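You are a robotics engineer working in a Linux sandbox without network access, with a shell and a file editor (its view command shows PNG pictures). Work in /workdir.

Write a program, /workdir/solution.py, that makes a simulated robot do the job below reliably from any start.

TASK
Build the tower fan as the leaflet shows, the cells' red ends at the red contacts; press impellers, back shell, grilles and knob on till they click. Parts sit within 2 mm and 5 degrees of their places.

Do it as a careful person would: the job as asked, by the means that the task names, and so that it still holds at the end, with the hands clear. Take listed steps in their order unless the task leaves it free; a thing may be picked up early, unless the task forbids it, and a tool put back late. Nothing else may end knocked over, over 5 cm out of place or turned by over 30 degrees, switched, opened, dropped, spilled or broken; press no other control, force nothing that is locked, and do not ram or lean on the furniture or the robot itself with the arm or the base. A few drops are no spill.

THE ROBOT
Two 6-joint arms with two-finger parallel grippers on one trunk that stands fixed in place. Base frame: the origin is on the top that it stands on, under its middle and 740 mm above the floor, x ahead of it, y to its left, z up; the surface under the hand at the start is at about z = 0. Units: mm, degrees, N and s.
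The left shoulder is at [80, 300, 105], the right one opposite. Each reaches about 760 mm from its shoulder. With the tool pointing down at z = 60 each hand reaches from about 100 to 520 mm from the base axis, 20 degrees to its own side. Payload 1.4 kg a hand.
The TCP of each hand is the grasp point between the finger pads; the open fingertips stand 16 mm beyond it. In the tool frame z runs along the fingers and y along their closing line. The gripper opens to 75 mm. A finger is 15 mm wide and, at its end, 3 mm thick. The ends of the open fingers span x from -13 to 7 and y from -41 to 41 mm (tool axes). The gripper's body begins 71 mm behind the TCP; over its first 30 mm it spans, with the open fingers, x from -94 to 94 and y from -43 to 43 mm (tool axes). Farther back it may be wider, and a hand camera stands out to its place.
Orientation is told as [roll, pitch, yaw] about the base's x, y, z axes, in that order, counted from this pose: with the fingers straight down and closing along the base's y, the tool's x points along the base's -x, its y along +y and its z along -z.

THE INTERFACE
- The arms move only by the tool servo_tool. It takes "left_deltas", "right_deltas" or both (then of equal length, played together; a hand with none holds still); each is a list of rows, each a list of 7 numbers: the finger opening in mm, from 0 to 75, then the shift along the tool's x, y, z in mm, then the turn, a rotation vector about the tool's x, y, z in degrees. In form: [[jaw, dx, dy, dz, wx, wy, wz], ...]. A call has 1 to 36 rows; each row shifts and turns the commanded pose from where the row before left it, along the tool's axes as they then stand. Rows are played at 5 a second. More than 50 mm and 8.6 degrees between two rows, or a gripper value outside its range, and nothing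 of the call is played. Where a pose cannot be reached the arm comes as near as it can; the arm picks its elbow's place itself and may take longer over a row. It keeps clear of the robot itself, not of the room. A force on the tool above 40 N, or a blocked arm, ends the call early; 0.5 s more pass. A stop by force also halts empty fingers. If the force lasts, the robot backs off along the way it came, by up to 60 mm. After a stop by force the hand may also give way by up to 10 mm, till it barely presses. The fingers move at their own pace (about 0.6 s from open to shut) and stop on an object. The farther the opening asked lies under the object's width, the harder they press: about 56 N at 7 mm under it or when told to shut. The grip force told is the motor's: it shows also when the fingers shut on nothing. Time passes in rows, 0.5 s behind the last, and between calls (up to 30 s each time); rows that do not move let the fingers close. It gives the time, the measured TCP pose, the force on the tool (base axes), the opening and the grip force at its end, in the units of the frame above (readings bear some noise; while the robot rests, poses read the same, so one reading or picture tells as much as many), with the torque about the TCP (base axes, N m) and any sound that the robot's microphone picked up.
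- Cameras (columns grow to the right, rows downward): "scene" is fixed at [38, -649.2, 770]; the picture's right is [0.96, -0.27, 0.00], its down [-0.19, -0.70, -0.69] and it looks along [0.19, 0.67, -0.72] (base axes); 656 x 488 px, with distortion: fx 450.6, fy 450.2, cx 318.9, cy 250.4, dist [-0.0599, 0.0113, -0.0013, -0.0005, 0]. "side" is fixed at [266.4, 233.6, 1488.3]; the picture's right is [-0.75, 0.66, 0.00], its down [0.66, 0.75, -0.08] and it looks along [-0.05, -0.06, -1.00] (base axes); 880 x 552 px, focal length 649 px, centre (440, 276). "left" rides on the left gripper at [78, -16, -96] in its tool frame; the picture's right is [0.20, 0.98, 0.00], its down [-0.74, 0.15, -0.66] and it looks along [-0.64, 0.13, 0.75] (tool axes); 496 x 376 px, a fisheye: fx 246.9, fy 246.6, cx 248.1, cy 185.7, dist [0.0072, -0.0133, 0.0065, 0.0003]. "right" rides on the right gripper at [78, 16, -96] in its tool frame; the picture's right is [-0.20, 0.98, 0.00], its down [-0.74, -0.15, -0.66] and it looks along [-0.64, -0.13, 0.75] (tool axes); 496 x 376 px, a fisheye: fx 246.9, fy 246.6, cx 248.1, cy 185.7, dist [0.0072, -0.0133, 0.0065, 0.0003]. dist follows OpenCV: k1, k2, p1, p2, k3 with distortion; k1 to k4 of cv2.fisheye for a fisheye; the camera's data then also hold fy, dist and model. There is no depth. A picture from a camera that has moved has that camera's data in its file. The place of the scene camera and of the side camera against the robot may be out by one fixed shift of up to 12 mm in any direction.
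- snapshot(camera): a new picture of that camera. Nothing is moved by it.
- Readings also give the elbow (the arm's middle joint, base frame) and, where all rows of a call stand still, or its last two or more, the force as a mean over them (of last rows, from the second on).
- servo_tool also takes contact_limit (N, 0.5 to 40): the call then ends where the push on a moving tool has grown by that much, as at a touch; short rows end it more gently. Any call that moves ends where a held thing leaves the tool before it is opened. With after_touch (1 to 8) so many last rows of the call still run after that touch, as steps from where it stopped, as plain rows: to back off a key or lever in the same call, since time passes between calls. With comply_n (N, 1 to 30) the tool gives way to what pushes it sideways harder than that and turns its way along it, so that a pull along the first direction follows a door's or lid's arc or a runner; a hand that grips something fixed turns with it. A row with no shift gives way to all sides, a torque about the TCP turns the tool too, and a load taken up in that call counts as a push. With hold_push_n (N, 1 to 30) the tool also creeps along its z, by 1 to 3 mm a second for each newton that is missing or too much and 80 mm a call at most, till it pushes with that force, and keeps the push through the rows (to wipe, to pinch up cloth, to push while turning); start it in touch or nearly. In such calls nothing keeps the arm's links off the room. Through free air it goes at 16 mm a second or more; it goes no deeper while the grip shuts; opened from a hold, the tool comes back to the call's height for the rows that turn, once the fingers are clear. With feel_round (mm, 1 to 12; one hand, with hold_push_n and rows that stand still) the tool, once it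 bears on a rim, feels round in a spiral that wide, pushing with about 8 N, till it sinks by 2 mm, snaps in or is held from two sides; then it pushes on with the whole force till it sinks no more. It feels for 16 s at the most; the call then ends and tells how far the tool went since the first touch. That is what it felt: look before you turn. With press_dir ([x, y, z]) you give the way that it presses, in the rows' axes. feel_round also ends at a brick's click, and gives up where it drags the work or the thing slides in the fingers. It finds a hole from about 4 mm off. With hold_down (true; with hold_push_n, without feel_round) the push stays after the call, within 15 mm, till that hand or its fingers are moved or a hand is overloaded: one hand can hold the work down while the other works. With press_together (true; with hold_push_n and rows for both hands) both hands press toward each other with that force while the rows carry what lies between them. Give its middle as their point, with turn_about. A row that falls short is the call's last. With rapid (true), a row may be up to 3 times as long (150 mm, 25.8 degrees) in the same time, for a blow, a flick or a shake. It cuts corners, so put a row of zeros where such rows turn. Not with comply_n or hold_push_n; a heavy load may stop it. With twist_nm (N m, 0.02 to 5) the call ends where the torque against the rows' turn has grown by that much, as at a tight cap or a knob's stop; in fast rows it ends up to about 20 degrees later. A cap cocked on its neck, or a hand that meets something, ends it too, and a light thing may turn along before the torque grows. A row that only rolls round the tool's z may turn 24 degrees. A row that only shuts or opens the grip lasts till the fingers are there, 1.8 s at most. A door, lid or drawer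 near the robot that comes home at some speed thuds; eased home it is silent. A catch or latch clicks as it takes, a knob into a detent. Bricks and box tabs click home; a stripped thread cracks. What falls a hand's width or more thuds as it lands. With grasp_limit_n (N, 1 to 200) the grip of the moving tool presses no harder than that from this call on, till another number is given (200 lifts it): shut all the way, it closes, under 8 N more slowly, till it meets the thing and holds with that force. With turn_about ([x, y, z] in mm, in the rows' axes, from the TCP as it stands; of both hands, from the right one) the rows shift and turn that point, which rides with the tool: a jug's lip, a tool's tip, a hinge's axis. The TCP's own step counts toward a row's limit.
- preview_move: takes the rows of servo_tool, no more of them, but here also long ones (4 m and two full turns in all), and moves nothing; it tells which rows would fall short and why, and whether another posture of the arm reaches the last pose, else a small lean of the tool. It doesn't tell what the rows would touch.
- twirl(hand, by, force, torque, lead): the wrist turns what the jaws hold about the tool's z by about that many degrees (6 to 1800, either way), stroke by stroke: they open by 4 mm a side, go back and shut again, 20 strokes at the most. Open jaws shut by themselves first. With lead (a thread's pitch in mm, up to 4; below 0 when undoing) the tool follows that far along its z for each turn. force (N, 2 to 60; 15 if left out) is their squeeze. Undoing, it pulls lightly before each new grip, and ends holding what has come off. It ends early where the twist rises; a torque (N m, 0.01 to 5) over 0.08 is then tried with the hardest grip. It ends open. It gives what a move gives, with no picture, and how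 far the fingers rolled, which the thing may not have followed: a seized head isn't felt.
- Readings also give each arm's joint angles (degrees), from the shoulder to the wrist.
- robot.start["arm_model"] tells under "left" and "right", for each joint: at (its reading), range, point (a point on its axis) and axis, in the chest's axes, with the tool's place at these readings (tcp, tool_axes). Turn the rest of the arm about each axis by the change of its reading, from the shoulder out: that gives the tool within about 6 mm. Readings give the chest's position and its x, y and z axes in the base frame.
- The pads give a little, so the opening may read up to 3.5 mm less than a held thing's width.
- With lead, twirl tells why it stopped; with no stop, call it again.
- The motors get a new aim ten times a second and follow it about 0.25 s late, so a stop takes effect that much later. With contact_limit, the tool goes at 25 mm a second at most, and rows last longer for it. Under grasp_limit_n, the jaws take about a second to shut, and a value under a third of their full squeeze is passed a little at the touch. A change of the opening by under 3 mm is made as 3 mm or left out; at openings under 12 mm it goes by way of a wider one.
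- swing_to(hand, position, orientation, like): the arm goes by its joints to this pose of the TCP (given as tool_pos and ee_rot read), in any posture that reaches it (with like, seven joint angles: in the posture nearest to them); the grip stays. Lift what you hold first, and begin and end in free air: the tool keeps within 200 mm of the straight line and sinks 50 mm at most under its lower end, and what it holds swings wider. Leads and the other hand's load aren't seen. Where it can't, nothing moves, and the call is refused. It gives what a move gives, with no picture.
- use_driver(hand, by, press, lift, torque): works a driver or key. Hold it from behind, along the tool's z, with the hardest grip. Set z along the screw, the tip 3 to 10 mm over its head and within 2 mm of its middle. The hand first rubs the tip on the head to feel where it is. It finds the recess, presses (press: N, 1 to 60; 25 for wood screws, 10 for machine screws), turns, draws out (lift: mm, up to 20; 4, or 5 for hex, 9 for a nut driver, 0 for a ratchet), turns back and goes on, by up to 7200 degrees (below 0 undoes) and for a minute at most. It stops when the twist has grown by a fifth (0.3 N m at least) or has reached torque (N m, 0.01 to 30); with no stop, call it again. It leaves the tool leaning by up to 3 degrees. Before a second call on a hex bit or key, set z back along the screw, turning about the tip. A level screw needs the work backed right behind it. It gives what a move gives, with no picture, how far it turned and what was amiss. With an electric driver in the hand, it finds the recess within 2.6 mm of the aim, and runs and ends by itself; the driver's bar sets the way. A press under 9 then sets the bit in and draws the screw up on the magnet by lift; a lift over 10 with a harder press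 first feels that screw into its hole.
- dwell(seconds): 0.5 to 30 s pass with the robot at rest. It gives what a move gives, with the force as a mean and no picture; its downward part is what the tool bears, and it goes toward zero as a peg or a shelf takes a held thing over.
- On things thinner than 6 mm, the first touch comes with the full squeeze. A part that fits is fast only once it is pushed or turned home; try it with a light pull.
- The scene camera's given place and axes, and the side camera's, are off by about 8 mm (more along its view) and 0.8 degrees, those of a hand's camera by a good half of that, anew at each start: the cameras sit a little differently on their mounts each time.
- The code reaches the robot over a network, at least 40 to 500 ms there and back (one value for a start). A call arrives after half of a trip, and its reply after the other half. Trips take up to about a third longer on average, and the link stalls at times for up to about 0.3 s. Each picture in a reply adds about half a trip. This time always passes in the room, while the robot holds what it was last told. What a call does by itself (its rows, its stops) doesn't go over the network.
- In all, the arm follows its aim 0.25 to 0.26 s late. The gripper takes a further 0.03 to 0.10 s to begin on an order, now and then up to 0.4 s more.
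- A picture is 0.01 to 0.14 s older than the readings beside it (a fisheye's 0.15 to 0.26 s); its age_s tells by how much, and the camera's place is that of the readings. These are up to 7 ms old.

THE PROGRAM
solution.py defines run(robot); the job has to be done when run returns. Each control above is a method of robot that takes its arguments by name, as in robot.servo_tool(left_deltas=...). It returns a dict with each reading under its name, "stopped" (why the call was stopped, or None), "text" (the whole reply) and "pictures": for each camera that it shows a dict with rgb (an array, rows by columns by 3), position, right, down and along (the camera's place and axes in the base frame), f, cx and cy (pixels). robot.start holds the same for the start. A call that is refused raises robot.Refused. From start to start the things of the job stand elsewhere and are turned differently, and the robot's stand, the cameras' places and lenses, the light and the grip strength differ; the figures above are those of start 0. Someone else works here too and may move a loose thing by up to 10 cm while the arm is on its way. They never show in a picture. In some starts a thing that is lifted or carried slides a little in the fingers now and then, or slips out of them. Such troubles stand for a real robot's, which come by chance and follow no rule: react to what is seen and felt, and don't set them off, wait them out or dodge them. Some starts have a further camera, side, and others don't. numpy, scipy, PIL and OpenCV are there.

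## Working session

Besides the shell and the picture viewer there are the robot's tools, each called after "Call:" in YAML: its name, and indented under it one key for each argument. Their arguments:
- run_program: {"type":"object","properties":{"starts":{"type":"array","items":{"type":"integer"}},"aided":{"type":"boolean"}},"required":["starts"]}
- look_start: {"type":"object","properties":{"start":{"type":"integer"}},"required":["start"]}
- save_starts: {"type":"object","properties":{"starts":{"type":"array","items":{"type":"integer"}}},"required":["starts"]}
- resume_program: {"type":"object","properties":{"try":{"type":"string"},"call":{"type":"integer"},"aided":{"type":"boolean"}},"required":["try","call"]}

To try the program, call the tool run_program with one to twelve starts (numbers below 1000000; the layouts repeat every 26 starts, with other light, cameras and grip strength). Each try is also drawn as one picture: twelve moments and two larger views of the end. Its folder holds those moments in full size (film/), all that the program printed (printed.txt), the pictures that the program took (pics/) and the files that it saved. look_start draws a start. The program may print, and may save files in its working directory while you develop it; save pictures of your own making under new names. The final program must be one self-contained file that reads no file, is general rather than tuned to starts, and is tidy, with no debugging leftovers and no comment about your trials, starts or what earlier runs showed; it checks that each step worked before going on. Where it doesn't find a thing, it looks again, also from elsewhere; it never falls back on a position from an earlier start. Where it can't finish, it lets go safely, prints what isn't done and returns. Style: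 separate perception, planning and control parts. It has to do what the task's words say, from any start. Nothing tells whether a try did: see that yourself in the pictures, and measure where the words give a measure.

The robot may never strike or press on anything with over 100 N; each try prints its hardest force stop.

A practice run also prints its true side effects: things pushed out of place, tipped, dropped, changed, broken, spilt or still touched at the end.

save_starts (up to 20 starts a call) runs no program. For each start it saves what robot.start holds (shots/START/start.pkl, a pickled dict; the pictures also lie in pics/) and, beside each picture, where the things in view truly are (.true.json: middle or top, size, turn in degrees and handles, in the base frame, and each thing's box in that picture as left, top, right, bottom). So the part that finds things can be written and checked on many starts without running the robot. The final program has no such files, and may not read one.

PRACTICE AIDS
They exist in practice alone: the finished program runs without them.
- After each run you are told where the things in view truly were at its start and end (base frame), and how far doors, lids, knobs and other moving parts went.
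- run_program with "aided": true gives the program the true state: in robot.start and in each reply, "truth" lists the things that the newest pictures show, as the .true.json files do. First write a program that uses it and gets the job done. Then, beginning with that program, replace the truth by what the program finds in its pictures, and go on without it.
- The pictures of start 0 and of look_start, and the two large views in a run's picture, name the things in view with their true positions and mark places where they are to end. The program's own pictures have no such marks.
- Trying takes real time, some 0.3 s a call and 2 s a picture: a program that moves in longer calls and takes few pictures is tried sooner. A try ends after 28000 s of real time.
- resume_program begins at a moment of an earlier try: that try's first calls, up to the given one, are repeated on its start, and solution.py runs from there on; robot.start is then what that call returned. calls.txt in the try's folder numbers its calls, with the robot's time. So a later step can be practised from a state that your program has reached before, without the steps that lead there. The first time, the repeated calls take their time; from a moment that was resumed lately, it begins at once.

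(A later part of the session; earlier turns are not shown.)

```bash
cd /workdir && cat src/m_arm.py && cat ex.py sol_dev.py
```

```text
# ================================================================ control: one arm

STIFFNESS = np.array([80, 80, 80, 10, 10, 10]) * RAD    # N m for a degree
SHOULDER_ALONE = np.eye(6)[1]


class Arm:
    """Moves one arm by its joints, allowing for their offsets, play and friction."""

    def __init__(self, robot, hand):
        self.robot, self.hand, self.side = robot, hand, SIDES[hand]
        self.reply = robot.start
        self.aim = read_tool(robot.start, hand)
        self.q = read_joints(robot.start, hand)
        self.rig = Rig(self.side, self.q)
        self.way = np.zeros(6)
        self.bias, self.drag = np.array([0, -0.1, -0.12, -0.05, 0, 0]), np.array([0.36, 0.78, 0.93, 0.74, 0.7, 0.6])
        self.jaw = 75.0
        self.load = None
        self.clicked = False

    @property
    def angles(self):
        return self.rig.angles(self.q, self.way)

    @property
    def tool(self):
        return self.rig.tool(self.angles)

    @property
    def width(self):
        return self.reply[self.hand + '_grip_width']

    def friction(self, q):
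        """How far each joint trails its aim. The shoulder does so the more, the farther it leans out."""
        return self.drag + SHOULDER_ALONE * 0.82 * max(-0.3, math.sin(q[1] * RAD))

    def snapshot(self):
        picture = Picture(self.robot.snapshot(camera=self.hand)['pictures'][self.hand], self.width)
        return View(picture, self.rig, self.q, self.way)

    def look(self):
        view = self.snapshot()
        hide_hand(view.picture, self.rig.mount)
        return view

    def rows_to(self, aims):
        """A row for each aim, which are joint readings, and more rows where one would be too long."""
        rows, tool, last = [], self.aim, inverse(self.side, self.aim)
        for aim in aims:
            step = twist_of(inv(tool) @ forward(self.side, aim))
            count = 1 + int(max(norm(step[:3]) / 45, norm(step[3:]) / 8))
            for part in range(1, count + 1):
                before, tool = tool, forward(self.side, last + (aim - last) * part / count)
                rows.append([self.jaw] + twist_of(inv(before) @ tool).round(5).tolist())
            last = aim
        return rows

    def send(self, aims, jaw=None):
        self.jaw = self.jaw if jaw is None else float(np.clip(jaw, 0, 75))
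        rows = self.rows_to(aims)
        for first in range(0, len(rows), 36):
            self.reply = self.robot.servo_tool(**{self.hand + '_deltas': rows[first:first + 36]})
            self.clicked |= any(sound in str(self.reply.get('heard')) for sound in ('snap', 'click'))
            cause = self.reply['stopped'] or next((key for key in self.reply if 'out of reach' in key), None)
            if cause:
                self.aim_here()
                raise Trouble(f'the {self.hand} arm was stopped: {cause}')
        self.aim = forward(self.side, aims[-1])
        self.take_readings(aims)

    def aim_here(self):
        """After a stop it isn't known where the arm is aimed; a swing to where it stands settles that."""
        self.aim = read_tool(self.reply, self.hand)
        with contextlib.suppress(self.robot.Refused):
            self.reply = self.robot.swing_to(hand=self.hand, position=list(self.reply[self.hand + '_tool_pos']),
                                             orientation=list(self.reply[self.hand + '_ee_rot']),
                                             like=list(self.reply[self.hand + '_joint angles']))
        self.take_readings([])

    def take_readings(self, aims):
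        """Reads the joints, and works out from the aims on the way which way each of them last turned."""
        q, turns, before = read_joints(self.reply, self.hand), [], self.q
        for aim in aims:
            band = self.friction(aim) + 0.3
            turns.append(np.clip(before, aim - self.bias - band, aim - self.bias + band) - before)
            before = before + turns[-1]
        for turn in turns + [np.where(abs(before - self.q) > 0.3, 0, q - before)]:
            self.way = np.clip(self.way + np.where(abs(turn) > 0.06, turn, 0) / 0.15, -1, 1)
        self.q = q

    def aims_for(self, path):
        """Aims that lead the links through the angles of a path. Joints that need not turn are left at rest."""
        aims, last, way, lead = [], self.angles, self.way, np.zeros(6)
        for angles in path:
            turns = abs(angles - last) > 0.12
            way = np.where(turns, np.sign(angles - last), way)
            last, lead = np.where(turns, angles, last), np.where(turns, way * self.friction(angles), lead)
            aims.append(np.where(lead != 0, angles - self.rig.offset + self.rig.play * way + lead, self.q) + self.bias)
        return aims

    def reaches(self, path):
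        """Whether the robot would let the arm go all along a path of link angles."""
        aims = self.aims_for(path)[::-math.ceil(len(path) / 36)][::-1]
        tools = [self.aim] + [forward(self.side, aim) for aim in aims]
        rows = [[self.jaw] + twist_of(inv(before) @ tool).round(5).tolist() for before, tool in itertools.pairwise(tools)]
        return not any('fall short' in key for key in self.robot.preview_move(**{self.hand + '_deltas': rows}))

    def follow(self, path, jaw=None, rest=1, free=True, force=0.0):
        """Moves along a path of link angles, and bears down with a force. In free air it learns from where it ends."""
        start, aims = self.angles, [aim + self.bearing_down(force) for aim in self.aims_for(path)]
        self.send(aims + aims[-1:] * rest, jaw)
        if free and rest:
            run = path[-1] - (path[-3] if len(path) > 2 else start)
            miss = (abs(run) > 0.5) * np.clip(path[-1] - self.angles, -0.5, 0.5)
            self.bias = np.clip(self.bias + 0.12 * miss, -0.6, 0.6)
            self.drag = np.clip(self.drag + 0.05 * miss * np.sign(run), 0.2, 1.3)

    def go_straight(self, tool, step=12, free=True, force=0.0):
        path = straight(self.rig, self.tool, tool, step)
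        if len(path) > 2 and not self.reaches(path):
            raise Trouble(f'the robot is in the way of its {self.hand} arm')
        self.follow(path, free=free, force=force)

    def rise(self, height):
        self.go_straight(raised(self.tool, height), 8, False)

    def relax(self):
        self.send([self.q + self.bias])

    def grip(self, jaw):
        self.relax()
        self.send([inverse(self.side, self.aim)], jaw)

    def lower(self, tool, slack):
        """Comes straight down to a pose, and tries again till its height is right within slack."""
        allowance = 0.0
        for _ in range(7):
            self.go_straight(raised(tool, allowance), 5, False)
            miss = (self.tool - tool)[:3, 3]
            if abs(miss[2]) < slack and norm(miss[:2]) < 3.5:
                return
            allowance = np.clip(allowance - 0.35 * miss[2], -3, 3)
            self.go_straight(raised(tool, 9), 5)
        raise Trouble(f'the {self.hand} hand does not get down to its place')

    def sinking(self):
        """The joints' turns that lower the tool by a millimetre."""
        return np.linalg.solve(jacobian(self.side, self.angles, self.tool[:3, 3]), [0, 0, -1, 0, 0, 0])

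    def settle(self, tool):
        """Comes closely to a pose near by. Each joint backs off first, since it can't make a very small step."""
        goal = reach(self.rig, tool, 1.0)
        if goal is None:
            raise Trouble(f'the {self.hand} arm does not reach its place')
        back = 4 * self.sinking()
        back = np.where(abs(back) > 0.1, np.sign(back), np.where(self.way < 0, -1, 1)) * np.maximum(abs(back), 0.9)
        for _ in range(5):
            miss = twist_of(inv(tool) @ self.tool)
            if norm(miss[:2]) < 2.2 and abs(miss[2]) < 2 and norm(miss[3:]) < 1:
                return
            self.follow([goal - back] * 2 + [goal - back / 2, goal])

    def dipped(self, held, depth):
        """The links' angles when the shoulder alone has lowered a frame that is held in the tool by a depth."""
        slope = jacobian(self.side, self.angles, (self.tool @ held)[:3, 3])[2, 1]
        return self.angles - SHOULDER_ALONE * depth / slope

    def miss(self, held, frame, span):
        """By how much a held frame would miss another if the shoulder lowered it: x, y, and the turn at span mm."""
        at = self.rig.tool(self.dipped(held, (self.tool @ held - frame)[2, 3])) @ held
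        return np.array([*(frame - at)[:2, 3], wrap(yaw_of(frame) - yaw_of(at)) * RAD * span])

    def trim(self, held, frame, span, slack):
        """Turns the wrist, in several tries, till a held frame would miss another by less than slack."""
        allowance = np.zeros(6)
        for _ in range(12):
            miss = self.miss(held, frame, span)
            miss[2] *= abs(miss[2]) > 0.7 * slack
            slope = jacobian(self.side, self.angles, (self.tool @ held)[:3, 3])[[0, 1, 5], 3:]
            slope[2] *= RAD * max(span, 1)
            turn = np.linalg.solve(slope, miss)
            turn = np.append(np.zeros(3), turn * (abs(turn) * norm(slope.T) > 0.7 * slack))
            if norm(miss) < slack or not turn.any():
                return
            goal = self.angles + turn
            first, last = self.aims_for([goal - np.sign(turn) * np.where(abs(turn) < 0.5, 0.9, 0.2), goal])
            self.send([first] * 2 + [last + allowance * (turn != 0)] * 2)
            allowance += 0.25 * (turn != 0) * (goal - self.angles)

    def bearing_down(self, force):
        """How far beyond the joints their aims must lie for the hand, or what it holds, to press down with a force."""
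        at = (self.tool @ self.load.held if self.load else self.tool)[:3, 3]
        return -force * jacobian(self.side, self.angles, at)[2] / RAD / 1000 / STIFFNESS

    def press(self, force):
        lead = np.sign(self.sinking()) * (abs(self.sinking()) > 0.02) * self.friction(self.q) / 2
        self.send([self.q + self.bias + lead + self.bearing_down(force)] * 3)


# dev: logging wrappers
from dev import *
import fan,os,io,traceback
cv2.setNumThreads(0)
LOG=[]; CALLS=[]; TAG=['']; ROB=[None]
class Spy:
    def __init__(s,robot): s.r=robot; s.start=robot.start; s.Refused=robot.Refused; s.n=0; s.last=robot.start; s.truth=robot.start.get('truth',[]); ROB[0]=s
    def __getattr__(s,name):
        f=getattr(s.r,name)
        def g(**k):
            try: r=f(**k)
            except s.Refused as e: note('  REFUSED',name,str(e)[:200]); raise
            s.n+=1
            if name=='preview_move':
                if any('fall short' in q for q in r): note('  PREVIEW',s.n,TAG[0],r['text'][:260].replace('\n',' '))
                return r
            if 't' in r and name!='preview_move': s.last=r
            if r.get('truth'): s.truth=r['truth']
            if r.get('stopped') or name=='swing_to' or any('reach' in q for q in r): note('  STOP',s.n,name,{a:b for a,b in r.items() if a=='t' or not(a.startswith(('left_','right_','chest')) or a in('pictures','truth','text'))})
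            if r.get('heard'): note('    heard',r['heard'],s.n)
            CALLS.append(dict(n=s.n,name=name,tag=TAG[0],rows=len(k.get('left_deltas') or k.get('right_deltas') or []),reply={a:b for a,b in r.items() if a not in('pictures','truth','text')})); return r
        return g
def snapshot(self):
    s=self.robot.snapshot(camera=self.hand); data=s['pictures'][self.hand]
    v=View(Picture(data,self.width),self.rig,self.q,self.way)
    LOG.append(dict(h=self.hand,tag=TAG[0],pic={k:x for k,x in data.items() if k!='rgb'},jaw=self.width,q=self.q,way=self.way,truth=self.robot.truth,t=self.reply['t'],n=self.robot.n,load=self.load and (self.load.part.kind.name,self.load.gripped.copy(),self.load.held.copy()))); return v
Arm.snapshot=snapshot
_send=Arm.send
def send(self,aims,jaw=None,**k):
    try: _send(self,aims,jaw,**k)
    finally: CALLS[-1].update(h=self.hand,aim=aims[-1],q=self.q,way=self.way,bias=self.bias.copy(),tool=self.tool)
Arm.send=send
F=[None]
def fmt(x):
    if isinstance(x,(float,np.floating)): return '%.2f'%x
    if isinstance(x,np.ndarray): return '['+' '.join('%.1f'%v for v in x.ravel())+']'
    return x
def note(*a):
    if F[0] is None: F[0]=open('notes.txt','w')
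    print(*map(fmt,a),file=F[0],flush=True)
fan.print=lambda *a: note('PRINT',*a)
def save(B,**k): pickle.dump(dict(log=LOG,calls=CALLS,rigs={a.hand:a.rig for a in B.arms},shell=B.world.shell,built=[(p.kind.name,p.pose) for p in B.world.built],**k),open('log.pkl','wb'))
def truth_near(kind,p):
    c=[t for t in ROB[0].truth if kind.name in t['name']]
    return min(c,key=lambda t:norm(np.array(t['centre'][:2])-p[:2])) if c else None
def tfmt(t,T): return t and f"{fmt(apply(inv(T),t['centre']))} z{t['foot_top_z']} tilt {t['tilt']} yaw {t['yaw']}"
class Pk(pickle.Pickler):
    def persistent_id(s,o):
        if isinstance(o,Spy): return 'robot'
        if isinstance(o,Kind): return o.name
class Up(pickle.Unpickler):
    def persistent_load(s,i): return s.robot if i=='robot' else {k.name:k for k in KIT}[i]
def checkpoint(B):
    robot=ROB[0]; B.arms[0].relax(); V=B.world.views; B.world.views=[[v for v in V if v.rig is r][-1] for r in B.rigs]
    with open('ck_%d_%.2f.pkl'%(robot.n,robot.last['t']),'wb') as f: Pk(f).dump((B.__dict__,robot.n,robot.last['left_tool_pos'],robot.last['right_tool_pos']))
    B.world.views=V
def restore(B):
    robot=ROB[0]
    if robot.start.get('t',1)==0: return False
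    for f in sorted(glob.glob('/workdir/runs/*/ck_*_%.2f.pkl'%robot.start['t']),reverse=True):
        u=Up(open(f,'rb')); u.robot=robot; d,n,p,p2=u.load()
        if norm(np.subtract(p,robot.start['left_tool_pos']))+norm(np.subtract(p2,robot.start['right_tool_pos']))<1: B.__dict__.update(d); robot.n=n; note('restored',f); return True
    raise Exception('no checkpoint %s'%robot.start['t'])
def wrap_(cls,name,after=None,before=None):
    f=getattr(cls,name)
    def g(self,*a,**k):
        n=ROB[0].n; old=TAG[0]; TAG[0]=name
        try:
            pre=before and before(self,*a,**k); r=f(self,*a,**k)
        finally: TAG[0]=old
        if after: after(self,r,ROB[0].n-n,pre,*a,**k)
        return r
    setattr(cls,name,g)
def force(arm): return np.array(arm.reply[arm.hand+'_ft_force'])
_survey=Workplace.survey
def survey(B):
    if not restore(B):
        _survey(B); W=B.world
        note('SURVEY',ROB[0].last['t'],twist_of(W.shell),'n',ROB[0].n,{k.name:len(W.of_kind(k))-n for k,n in KIT.items() if len(W.of_kind(k))!=n},'cpu %.0f'%time.process_time())
Workplace.survey=survey
_plan=fan.plan_next
def plan_(W,rigs,kind):
    p=_plan(W,rigs,kind)
    if p: note(kind.name.upper(),'LR'[p.take.rig.side<0],p.part.pose[:3,3],'->','seat' if p.seated else 'table',p.frame[:2,3],'yaw',p.take.yaw,p.put.yaw,'lean',p.take.lean,'roll',p.take.roll,'ease %.0f'%p.ease,'ck',ROB[0].n,'t %.0f'%ROB[0].last['t'])
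    return p
fan.plan_next=plan_
wrap_(Builder,'advance',before=lambda B,k: checkpoint(B))
wrap_(Workplace,'search',lambda B,r,n,p,k: n and note('SEARCH',k.name,n,'calls'))
wrap_(Builder,'aim_at',lambda B,r,n,p,v,part,g,pl,d: note('  seen',r[0][:3,3],'truth',tfmt(truth_near(part.kind,r[0][:3,3]),levelled(r[0],0))))
wrap_(Arm,'lower',lambda a,r,n,p,T,s: note('  lower',n,(a.tool-T)[:3,3],force(a)))
wrap_(Arm,'settle',lambda a,r,n,p,T: note('  settle',n,twist_of(inv(T)@a.tool)))
wrap_(Arm,'trim',lambda a,r,n,p,h,f,sp,s: note('   trim',n,p,a.miss(h,f,sp)),lambda a,h,f,sp,s: a.miss(h,f,sp))
wrap_(Arm,'press',lambda a,r,n,p,f: note('   press',f,'dz',(a.tool@a.load.held)[2,3]-p,force(a)),lambda a,f:(a.tool@a.load.held)[2,3])
wrap_(Builder,'sight_load',lambda B,r,n,p,a,v: note('   load',ROB[0].n,'w',a.width,r.support,r.shown,twist_of(inv(a.load.gripped)@a.load.held)))
wrap_(Builder,'sight_assembly',lambda B,r,n,p,a,v: note('   asm',r.support,r.shown,twist_of(inv(B.world.shell)@v.camera@r.seen_at)))
wrap_(Builder,'sink',lambda B,r,n,p,a,T,*x: note('  sink',n,'h',r,p,twist_of(inv(T@a.load.held)@a.tool@a.load.held),force(a)),lambda B,a,T,*x: ((a.tool-T)@a.load.held)[2,3])
for nm in('press_home','take','put_down','insert','line_up','look_past','recover','let_go'): wrap_(Builder,nm)
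def _chk(B,r,n,p,a,plan):
    note('  DONE',r[0].support,r[0].shown,r[1],tfmt(truth_near(plan.part.kind,(B.world.shell@plan.frame)[:3,3]),B.world.shell@plan.frame))
wrap_(Builder,'check_seated',_chk)
_init=Builder.__init__; BB=[None]
def init(B,robot): _init(B,robot); BB[0]=B
Builder.__init__=init
wrap_(Workplace,'look_further',lambda B,r,n,p: note('  further',n,[k.name for k in KIT if B.world.lacks(k)]))
_clear=Builder.clear
def clear(B,arm):
    try: _clear(B,arm)
    except Trouble as t: note('PRINT clear:',str(t)); raise
Builder.clear=clear
def dev_run(robot):
    try: fan.run(Spy(robot))
    except Exception: note(traceback.format_exc()); print('crash')
    finally: note('END t',ROB[0].last['t'],'calls',ROB[0].n,'pics',len(LOG),'cpu %.0f'%time.process_time()); save(BB[0])
import sys
sys.path.insert(0,"/workdir")
from ex import dev_run as run
```

```bash
cd /workdir && cat src/d_shapes.py src/h_world.py
```

```text
# ================================================== perception: shapes of the parts
#
# A part's frame lies in the middle of its underside, with z up. The front shell's lies in its top face, with x
# toward the round end. Each outline function takes the camera's place in that frame and a spacing of the points.
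# A tube (inner radius, outer radius, low, high) is an upright solid that may hide edges.

SHELL_TOP = 25.0                                        # height of the front shell's top face above the table
SHELL_END, SHELL_HALF, SHELL_WALL = 153.55, 30.15, 2.75
WELLS, WELL_RADIUS, BAY_END = (-0.5, 61.5, 123.5), 25.55, -31.0
BOARD_X = -131.5
BACK_TOP, COLLAR_TOP = 37.4, 42.2
CELL_RADIUS = 8.75
YELLOW, LIME, LEAF, NAVY = (0.5, 0.5, -1), (0, 1, -0.4), (-1, 1, 0), (-0.7, 0, 0.7)
PALE, MINT, CRIMSON = (0, 0.3, 0.7), (-0.4, 0.7, 0.5), (0.7, -0.7, 0)

MOTOR_TUBES = [(19.2, 25.1, 0, 27.5), (19.2, 21.3, 27.5, 31.6), (-1, 12, 0, 24)]
DUCT_TUBES = [(21.5, 25.9, 0, 3), (18, 23.4, 3, 14), (16.9, 22.3, 14, 25.2)]
COLLAR_TUBES = [(23.1, 26.5, BACK_TOP, COLLAR_TOP)]
BOARD_TUBES = [(-1, 9, 1, 14), (-1, 4.5, 14, 51)]


def ring(radius, z, spacing, tint, x=0.0, y=0.0):
    """A level circle, with the tint inside it or, for a radius below 0, outside."""
    return arc((x, y, z), abs(radius), spacing, tint, 0, math.copysign(360, radius))


def bearing(point):
    return math.atan2(point[1], point[0]) / RAD


def flanks(eye, radius, low, high, spacing, tint, foot=True):
    """The two sides of an upright cylinder, and the near part of its foot."""
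    away = math.hypot(eye[0], eye[1])
    if away < radius * 1.15:
        return np.zeros((0, 9))
    heading, half = bearing(eye), math.acos(radius / away) / RAD
    first, last = (radius * rot((0, 0, heading + turn))[:2, 0] for turn in (-half, half))
    rows = [polyline([(*first, high), (*first, low)], spacing * 1.5, tint),
            polyline([(*last, low), (*last, high)], spacing * 1.5, tint)]
    if foot:
        rows.append(arc((0, 0, low), radius, spacing, tint, heading - half, heading + half))
    return np.vstack(rows)


def placed(frame, outline):
    return np.hstack([apply(frame, outline[:, :3]), outline[:, 3:6] @ frame[:3, :3].T, outline[:, 6:]])


def in_sight(outline, eye, tubes, frame=np.eye(4)):
    """The outline without the points that tubes, which stand in the frame, hide from the eye."""
    points = apply(inv(frame), outline[:, :3])
    ray = apply(inv(frame), eye) - points
    nearest = -(points[:, :2] * ray[:, :2]).sum(1) / ((ray[:, :2] ** 2).sum(1) + 1e-9)
    hidden = np.zeros(len(points), bool)
    for inner, outer, low, high in tubes:
        first, last = np.sort(np.clip((np.array([[low], [high]]) - points[:, 2]) / (ray[:, 2] + 1e-9), 0, 1), 0)
        *ends, least = (norm(points[:, :2] + part[:, None] * ray[:, :2])
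                        for part in (first, last, np.clip(nearest, first, last)))
        hidden |= (last > first + 1e-3) & (least < outer - 0.4) & (np.maximum(*ends) > inner + 0.4)
    return outline[~hidden]


def silhouette(eye, patches, spacing, tint):
    """The outer edge, as the eye sees it, of a small body that is made of flat patches."""
    ahead = patches.mean((0, 1)) - eye
    scale, right = 5 * norm(ahead), np.cross(ahead, (0.01, 0, 1))
    axes = np.array([right, np.cross(ahead, right), ahead])
    axes /= norm(axes)[:, None]
    seen = (patches - eye) @ axes.T
    depth = np.zeros((260, 260), np.float32)
    for corners, far in zip(np.rint((seen[..., :2] / seen[..., 2:] * scale + 130) * 16), seen[..., 2].mean(1)):
        cv2.fillConvexPoly(depth, corners.astype(np.int32), float(far), shift=4)
    edge = max(cv2.findContours((depth > 0).astype(np.uint8), cv2.RETR_EXTERNAL, cv2.CHAIN_APPROX_NONE)[0], key=len)
    edge, before, after = (np.roll(edge[:, 0], shift, 0)[::max(1, round(3 * spacing))] for shift in (0, 4, -4))
    smooth = ((before - edge) * (after - edge)).sum(1) < -0.8 * norm(before - edge) * norm(after - edge)
    points = np.hstack([(edge - 130) / scale, np.ones((len(edge), 1))]) * depth[edge[:, 1], edge[:, 0], None]
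    along = (after - before) / (norm(after - before)[:, None] + 1e-9)
    return edge_rows(points @ axes + eye, along @ axes[:2], tint)[smooth]


def shell_rim(z, spacing, tint):
    end, half = -SHELL_END, SHELL_HALF
    return np.vstack([polyline([(WELLS[2], half, z), (end + 3, half, z)], spacing, tint),
                      polyline([(end, half - 3, z), (end, 3 - half, z)], spacing, tint),
                      polyline([(end + 3, -half, z), (WELLS[2], -half, z)], spacing, tint),
                      arc((WELLS[2], 0, z), half, spacing, tint, -90, 90)])


def front_outline(eye, spacing, wells=WELLS):
    end, half = SHELL_WALL - SHELL_END, SHELL_HALF - SHELL_WALL
    bay = polyline([(BAY_END, -half, 0), (end, -half, 0), (end, half, 0), (BAY_END, half, 0), (BAY_END, -half, 0)],
                   spacing * 1.5, BLUE)
    return np.vstack([shell_rim(0, spacing * 1.5, BLUE), bay] + [ring(-WELL_RADIUS, 0, spacing, BLUE, x) for x in wells])


def back_outline(eye, spacing, collars=WELLS):
    foot = shell_rim(0, spacing * 1.5, NAVY)
    facing = ((eye - foot[:, :3]) * foot[:, [4, 3, 5]] * (1, -1, 0)).sum(1) > 0.1 * norm(eye - foot[:, :3])
    outline = np.vstack([shell_rim(BACK_TOP, spacing * 1.5, BLUE), foot[facing],
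                         ring(-4.8, BACK_TOP, spacing / 2, BLUE, BOARD_X)]
                        + [ring(-23.1, COLLAR_TOP, spacing, BLUE, x) for x in collars])
    for x in WELLS:
        outline = in_sight(outline, eye, COLLAR_TUBES, flat(x, 0))
    return outline


def motor_outline(eye, spacing):
    shoulder = [arc((0, 0, 27.5), 25.1, spacing, PALE, bearing(eye) + turn, bearing(eye) + turn + 65)
                for turn in (75, -140)]
    outline = np.vstack([ring(-19.2, 31.6, spacing, PALE), flanks(eye, 25.1, 0, 27.5, spacing, PALE)] + shoulder)
    return in_sight(outline, eye, MOTOR_TUBES)


def duct_outline(eye, spacing):
    skirt = arc((0, 0, 2.95), 25.9, spacing * 1.5, MINT, bearing(eye) - 90, bearing(eye) + 90)
    return np.vstack([ring(-16.87, 25.2, spacing, MINT), ring(22.26, 25.2, spacing, MINT), skirt])


def grille_outline(eye, spacing):
    return np.vstack([ring(29.23, 11.2, spacing, PALE), ring(-26.2, 11.2, spacing * 1.5, PALE),
                      flanks(eye, 29.23, 0, 11.2, spacing * 1.5, PALE)])


def knob_outline(eye, spacing):
    return np.vstack([ring(11.07, 13.75, spacing / 1.5, PALE), flanks(eye, 11.07, 0, 13.75, spacing / 1.5, PALE)])


def impeller_patches():
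    """A conical hub with a dome, and seven helical blades."""
    def surface(radius, angle, z):
        grid = np.stack(np.broadcast_arrays(radius * np.cos(angle * RAD), radius * np.sin(angle * RAD), z), -1)
        return np.stack([grid[:-1, :-1], grid[:-1, 1:], grid[1:, 1:], grid[1:, :-1]], 2).reshape(-1, 4, 3)

    hub = np.array([[14.45, 0], [8.7, 11.35], [7.5, 13.05], [4.35, 14.3], [0, 14.75]])
    rise = np.linspace(0, 1, 4)
    radius = 7.7 + np.array([[0], [0.5], [1]]) * (11.1 - 2.35 * rise)
    blades = [surface(radius, 360 / 7 * blade + 54.5 * (rise - 0.5) + face / radius / RAD, 12.9 * rise - 0.4)
              for blade in range(7) for face in (-0.83, 0.83)]
    return np.vstack([surface(hub[:, :1], np.arange(0, 361, 22.5), hub[:, 1:])] + blades)


IMPELLER_PATCHES = impeller_patches()


def impeller_outline(eye, spacing):
    return silhouette(eye, IMPELLER_PATCHES, spacing, YELLOW)


CELL_AXIS = pose((0, 0, 8.6), (0, -90, 0))              # its z points to the red end, which lies toward -x


def cell_outline(eye, spacing):
    eye = apply(inv(CELL_AXIS), eye)

    def hoop(z, far_side, way, tint):
        middle = bearing(eye) + 180 * far_side
        return arc((0, 0, z), CELL_RADIUS, spacing / 1.5, tint, middle - 65 * way, middle + 65 * way)

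    ends = [hoop(z, eye[2] / z > 1, 1 if eye[2] > z else -1, tint) for z, tint in ((-31.7, LIME), (31.6, CRIMSON))]
    return placed(CELL_AXIS, np.vstack([flanks(eye, CELL_RADIUS, -30.5, 23.3, spacing, LIME, False),
                                        hoop(24.3, False, 1, CRIMSON)] + ends))


def board_outline(eye, spacing):
    edge = polyline([(-15, -23, 0.9), (15, -23, 0.9), (15, 23, 0.9), (-15, 23, 0.9), (-15, -23, 0.9)], spacing, LEAF)
    holes = [ring(-2.3, 0.9, spacing / 1.5, LEAF, 0, y) for y in (-17, 17)]
    return in_sight(np.vstack([edge] + holes), eye, BOARD_TUBES)


@dataclass(frozen=True, eq=False)
class Kind:
    name: str
    outline: Callable
    colour: str
    period: float                                       # a turn by this angle leaves it the same; 0 if it is round
    bodies: list                                        # upright cylinders (x, y, radius, height) that fill it


def in_line(half_length, radius, height):
    return [(x, 0, radius, height) for x in np.linspace(radius - half_length, half_length - radius, 9)]


MOTOR = Kind('motor', motor_outline, 'pale', 0, [(0, 0, 25, 31.6)])
IMPELLER = Kind('impeller', impeller_outline, 'yellow', 360 / 7, [(0, 0, 18.7, 14.7)])
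DUCT = Kind('duct', duct_outline, 'pale', 0, [(0, 0, 26, 3), (0, 0, 23.5, 25.5)])
CELL = Kind('cell', cell_outline, 'lime', 360, in_line(32.5, CELL_RADIUS, 17.3))
BOARD = Kind('board', board_outline, 'leaf', 180, [(0, -10, 17, 3), (0, 10, 17, 3), (0, 0, 8, 14), (0, 0, 3.5, 51)])
BACK = Kind('back shell', back_outline, 'blue', 360, in_line(SHELL_END + 3, 31.5, COLLAR_TOP))
GRILLE = Kind('grille', grille_outline, 'pale', 0, [(0, 0, 29.3, 11.8)])
KNOB = Kind('knob', knob_outline, 'pale', 0, [(0, 0, 11.2, 15)])
KIT = {MOTOR: 3, IMPELLER: 3, DUCT: 3, CELL: 2, BOARD: 1, BACK: 1, GRILLE: 3, KNOB: 1}


# ===================================================== perception: the model of the room

MAP_CELL = 8.0
MAP = np.stack(np.broadcast_arrays(np.arange(-300, 900, MAP_CELL)[:, None], np.arange(-960, 960, MAP_CELL), 0.0), -1)
LEAFLET_HALF, LEAFLET_TOP, LEAFLET_LEAN = 214, 270, 31  # it faces the robot and leans away from it
WALL_GAP = 14.0                                         # between the table's edge and a wall

# A post (x, y, radius, top) is an upright cylinder on the table. These are the feet of the mast and the arms.
FIXTURES = np.array([(0, 0, 56, 57), (0, 0, 34, 116)]
                    + [(ARM_BASE[0], side * ARM_BASE[1] + y, 45, 59) for side in (-1, 1) for y in range(-72, 73, 24)])


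@dataclass(eq=False)
class Part:
    """A part, with its pose on the table or, once it is built in, in the front shell's frame."""
    kind: Kind
    pose: np.ndarray
    merit: float = 1.0


def bodies_at(posts, frame):
    """Posts moved to a level frame."""
    return [(*apply(frame, (x, y, 0))[:2], radius, top + frame[2, 3]) for x, y, radius, top in posts]


def overlap(first, second):
    a, b = (np.array(bodies_at(part.kind.bodies, part.pose)) for part in (first, second))
    return (a[:, None, 2] + b[:, 2] - norm(a[:, None, :2] - b[:, :2])).max()


def map_index(points):
    at = np.clip(np.rint((np.asarray(points)[..., :2] - MAP[0, 0, :2]) / MAP_CELL), 0, np.array(MAP.shape[:2]) - 1)
    return at[..., 0].astype(int), at[..., 1].astype(int)


def distance_from(mask):
    return MAP_CELL * cv2.distanceTransform((~mask).astype(np.uint8), cv2.DIST_L2, 5)


def corner_distance(first, second):
    """The distance from a body, given those from two of its faces; below 0 inside."""
    return np.hypot(np.maximum(first, 0), np.maximum(second, 0)) + np.minimum(np.maximum(first, second), 0)


def in_view(picture, camera, places):
    """How well, from 0 to 1, a camera at a pose shows each of the places."""
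    points = apply(inv(camera), places)
    return np.clip((370 - norm(points)) / 120, 0, 1) * (picture.lookup(picture.hidden, picture.project(points)) == 0)


class World:
    """What is known of the table and the things on it."""

    def __init__(self):
        self.shell = None
        self.loose, self.built = [], []
        self.views = []
        self.table = self.edges = self.leaflet = self.clutter = None
        self.doubt = np.ones(MAP.shape[:2])             # how well a part may lie unseen at each place
        self.mishaps = []                               # (rig, tool's pose) where a step did not work

    def draw_map(self):
        """Maps the bare table and its edges, the leaflet, and dark low things such as the cells' cradle."""
        table, pale, dark, seen = sums = np.zeros((4, *MAP.shape[:2]))
        for view in self.views:
            masks = [from_above(view, colour, MAP) for colour in ('table', 'pale', 'dark')]
            sums += np.minimum(1, 300 / norm(MAP - view.camera[:3, 3])) ** 3 * [*(mask for mask, _ in masks), masks[0][1]]
        self.table = table > 0.5 * pale + 0.05
        plain = table > 0.45 * seen + 0.02
        xs, ys = MAP[plain.sum(1) > 30, 0, 0], MAP[0, plain.sum(0) > 30, 1]
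        self.edges = np.array([[xs[0], ys[0]], [xs[-1], ys[-1]]])
        ahead, aside, _ = grid((0, 0), LEAFLET_HALF + 40, MAP_CELL, 0).transpose(2, 0, 1)
        inside, near = (ahead >= 0) & (abs(aside) < LEAFLET_HALF), abs(ahead + 1) < 32
        score = spread_over((table - pale) / (seen + 0.02), near * (1.0 - 2 * inside))
        score[MAP[..., 0] > self.edges[1, 0] - 60] = 0
        self.leaflet = MAP[np.unravel_index(score.argmax(), score.shape)][:2] - (MAP_CELL / 2, 0)
        low = (dark > 0.7 * seen) & (self.inside(MAP) > 15) & (MAP[..., 0] > ARM_BASE[0] + 50)
        low &= (abs(apply(inv(self.shell), MAP)) > (SHELL_END + 30, 45, 99)).any(2)
        low = cv2.morphologyEx(low.astype(np.uint8), cv2.MORPH_OPEN, np.ones((3, 3), np.uint8)) > 0
        self.clutter = [(x, y, 0.7 * MAP_CELL, CRADLE_HEIGHT + 3) for x, y, _ in MAP[low]]

    def from_leaflet(self, points):
        x, y, z = np.moveaxis(points, -1, 0)
        front = (self.leaflet[0] - x) * math.cos(LEAFLET_LEAN * RAD) + z * math.sin(LEAFLET_LEAN * RAD)
        return corner_distance(front, abs(y - self.leaflet[1]) - LEAFLET_HALF)

    def headroom(self, points):
        """How far each point is from the leaflet, and from walls at the table's far edge and sides."""
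        to_walls = np.minimum((self.edges[1] - points[:, :2]).min(1), points[:, 1] - self.edges[0, 1]) + WALL_GAP
        return np.minimum(to_walls, corner_distance(self.from_leaflet(points), points[:, 2] - LEAFLET_TOP))

    def inside(self, places):
        """How far each place is from the table's edges and the leaflet; below 0 beyond them."""
        to_edges = np.minimum(places[..., :2] - self.edges[0], self.edges[1] - places[..., :2]).min(-1)
        return np.minimum(to_edges, self.from_leaflet(places))

    def start_over(self):
        """Forgets the loose parts, and finds the back shell anew."""
        self.loose, self.doubt = [], np.ones(MAP.shape[:2])
        self.seek_back_shell(self.views)

    def seek_back_shell(self, views):
        back = find_shell(views, back_outline, 0, self.shell) if self.lacks(BACK) else None
        if back is not None:
            self.note(BACK, back, 9)

    def take_stock(self, view):
        """Takes in the small parts that a view shows, and forgets those in whose place it shows bare table."""
        for part in list(self.loose):
            spots = apply(part.pose, [(x + radius * 0.6 * math.cos(angle), y + radius * 0.6 * math.sin(angle), top / 2)
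                                      for x, y, radius, top in part.kind.bodies for angle in range(6)])
            if from_above(view, 'table', spots)[0].mean() > 0.9 and in_view(view.picture, view.camera, spots).min() > 0.9:
                self.lose(part, part.pose)
        self.doubt *= 1 - 0.8 * in_view(view.picture, view.camera, MAP)
        for found in detect(view, KIT):
            self.note(*found)
        self.weed_out()

    def lose(self, part, frame):
        """Takes in that a part is somewhere round a frame, or farther off."""
        self.loose = [other for other in self.loose if other is not part]
        self.doubt += 0.1 + 3 * (norm(MAP - frame[:3, 3]) < 140)

    def note(self, kind, seen, merit):
        """Takes in that a part was seen at a pose, and gives the part."""
        for part in self.loose:
            if part.kind is kind and norm((part.pose - seen)[:2, 3]) < 17:
                if merit > part.merit / 2:
                    turns = round(wrap(yaw_of(part.pose) - yaw_of(seen)) / (kind.period or 360))
                    part.pose = levelled(seen @ flat(0, 0, 0, turns * kind.period), lying_height(kind, seen))
                part.merit += merit
                return part
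        self.loose.append(Part(kind, levelled(seen, lying_height(kind, seen)), merit))
        return self.loose[-1]

    def weed_out(self):
        """Forgets parts that lie off the table, or where another one or the front shell is."""
        kept = [Part(BACK, self.shell)]
        for part in sorted(self.loose, key=lambda part: -part.merit * (0.3 if part.kind is KNOB else 1)):
            if self.inside(part.pose[:3, 3]) > -5 and all(overlap(part, other) < 12 for other in kept):
                kept.append(part)
        self.loose = kept[1:]

    def of_kind(self, kind):
        return [part for part in self.loose if part.kind is kind]

    def lacks(self, kind):
        """Whether fewer parts of a kind are well known than the fan needs."""
        return sum(part.kind is kind and part.merit > 0.45 for part in self.loose + self.built) < KIT[kind]

    def blame(self, rig, tool):
        """How like a pose of an arm's tool is to those where a step did not work."""
        return sum(math.exp(-norm(twist_of(inv(tool) @ other) / (25, 25, 25, 14, 14, 30)) ** 2)
                   for blamed, other in self.mishaps if blamed is rig)

    def posts(self, without=None):
        """All low things on the table."""
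        rows = self.clutter + bodies_at(in_line(SHELL_END + 3, 32, 0) + in_line(SHELL_END + 26, 38, -15), self.shell)
        for part in self.built:
            rows += bodies_at(part.kind.bodies, self.shell @ part.pose)
        for part in self.loose:
            rows += bodies_at(part.kind.bodies, part.pose) if part is not without else []
        return np.array(rows)


def lying_height(kind, seen):
    return CRADLE_HEIGHT if kind is CELL and seen[2, 3] > CRADLE_HEIGHT / 2 else 0.0


def sight_part(view, part, doubt):
    """A fit of a loose part near its known pose, or None if it isn't plainly seen there."""
    middle = apply(inv(view.camera), part.pose[:3, 3])
    if part.kind is not BACK and view.picture.lookup(view.picture.hidden, view.picture.project(middle)):
        return None
    fit = sight(view, part.kind, part.pose, doubt, (0, -17, 17) if part.kind is IMPELLER else (0,))
    return fit if fit.support > 0.72 and fit.shown > (0.25 if part.kind is BACK else 0.6) else None


def locate(view, part, doubt):
    """The level pose of a loose part as a close view shows it, or None."""
    eye, fits = view.camera[:3, 3], []
    for z in (0, CRADLE_HEIGHT) if part.kind is CELL else (0,):
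        fit = sight_part(view, Part(part.kind, levelled(part.pose, z)), doubt)
        if fit:
            seen = view.camera @ fit.seen_at
            there = flat(*eye + (seen[:3, 3] - eye) * (z - eye[2]) / (seen[2, 3] - eye[2]), yaw_of(seen))
            fits.append(fit_outline(view.picture, part.kind.outline, inv(view.camera) @ there, (3, 3, 1, 0.4, 0.4, 3),
                                    (4, 3, 2, 2)))
    if not fits:
        return None
    seen = view.camera @ max(fits, key=lambda fit: fit.matched).seen_at
    return levelled(seen, seen[2, 3])


def calibrate_on_parts(world, rigs, sightings):
    """Refines the rigs, the shell's pose and the parts' poses together; sightings are those of the shell."""
    marks = [part for part in world.loose if part.kind is not CELL]
    sightings = sightings + [(view, part, fit) for view in world.views for part in marks
                             if norm(part.pose[:3, 3] - view.camera[:3, 3]) < 340
                             for fit in [sight_part(view, part, 8)] if fit]
    places = {'shell': world.shell, **{part: part.pose for part in marks}}
    calibrate(rigs, places, sightings, 5)
    world.shell = places['shell']
    for part in marks:
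        part.pose = places[part]


def built_outline(part, outline_of, eye, spacing):
    """A built-in part's outline in the front shell's frame."""
    return placed(part.pose, outline_of(apply(inv(part.pose), eye), spacing))


def unhidden(rows, eye, built):
    """An outline in the front shell's frame, without what the shell and the parts in it hide."""
    closed = any(part.kind is BACK for part in built)
    rows = rows[rows[:, 2] > -4]
    for part in built:
        for x, y, radius, top in part.kind.bodies if not closed or part.kind is GRILLE else []:
            rows = in_sight(rows, eye, [(-1, radius - 0.3, 0.5, top - 0.8)], part.pose @ flat(x, y))
    return rows


def assembly_outline(built):
    """The outline function of the front shell with the parts that are built into it."""
    def free_of(kind):
        return [x for x in WELLS if not any(p.kind is kind and abs(p.pose[0, 3] - x) < 20 for p in built)]

    def outline(eye, spacing):
        back = [part for part in built if part.kind is BACK]
        if back:
            shown = [part for part in built if part.kind is GRILLE]
            rows = [built_outline(back[0], functools.partial(back_outline, collars=free_of(GRILLE)), eye, spacing)]
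        else:
            shown = [part for part in built if part.kind in (DUCT, BOARD)
                     or part.kind is MOTOR and any(abs(part.pose[0, 3] - x) < 20 for x in free_of(DUCT))]
            rows = [front_outline(eye, spacing, free_of(MOTOR))]
        return unhidden(np.vstack(rows + [built_outline(part, part.kind.outline, eye, spacing) for part in shown]), eye, built)

    return outline


def fit_seated(view, shell, part, built):
    """A fit of a part that should sit at its pose in the shell, beside others that are built in."""
    others = [other for other in built if part.kind is not BACK and norm((other.pose - part.pose)[:2, 3]) > 10]

    def outline(eye, spacing):
        eye = apply(part.pose, eye)
        return placed(inv(part.pose), unhidden(built_outline(part, part.kind.outline, eye, spacing), eye, others))

    return fit_outline(view.picture, outline, inv(view.camera) @ shell @ part.pose, (1, 1, 2, 1, 1, 5), (7, 5, 4, 3, 2, 2))


def fit_held(picture, kind, mount, gripped):
    """A fit of a held part near its pose as it was gripped or, if that is clearly better, slid or tilted."""
    def fit(held, reach, spread):
        expected = inv(mount) @ held
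        start = expected if kind is BACK else seek(picture, kind.outline, expected, reach, picture.hidden)[1]
        return fit_outline(picture, kind.outline, expected, spread, (6, 5, 4, 3, 2, 2, 2), start=start)

    close = fit(gripped, 8, (2.5, 2.5, 1.2, 0.7, 0.7, 6))
    if close.support > 0.88:
        return close
    wide = max((fit(pose((0, 0, slide), (0, tilt, 0)) @ gripped @ flat(0, 0, 0, yaw), 14, (4, 4, 2.5, 2.5, 2.5, 8))
                for slide in (0, 5) for tilt in (0, -7, 7) for yaw in ((0, -17, 17) if kind is IMPELLER else (0,))),
               key=lambda fit: fit.support)
    return wide if wide.support > close.support + 0.12 else close


def hiding(picture, kind, seen_at):
    """What the hand and a held part cover in a picture."""
    hidden = picture.hidden.copy()
    rims = [ring(radius, z, 4, ANY, x, y)[:, :3] for x, y, radius, top in kind.bodies for z in (0, top)]
    for piece in np.array_split(np.arange(len(rims)), 1 + 4 * (kind is BACK)):
        picture.cover(hidden, apply(seen_at, np.vstack(rims[max(0, piece[0] - 2):piece[-1] + 1])), 3)
    return hidden
```

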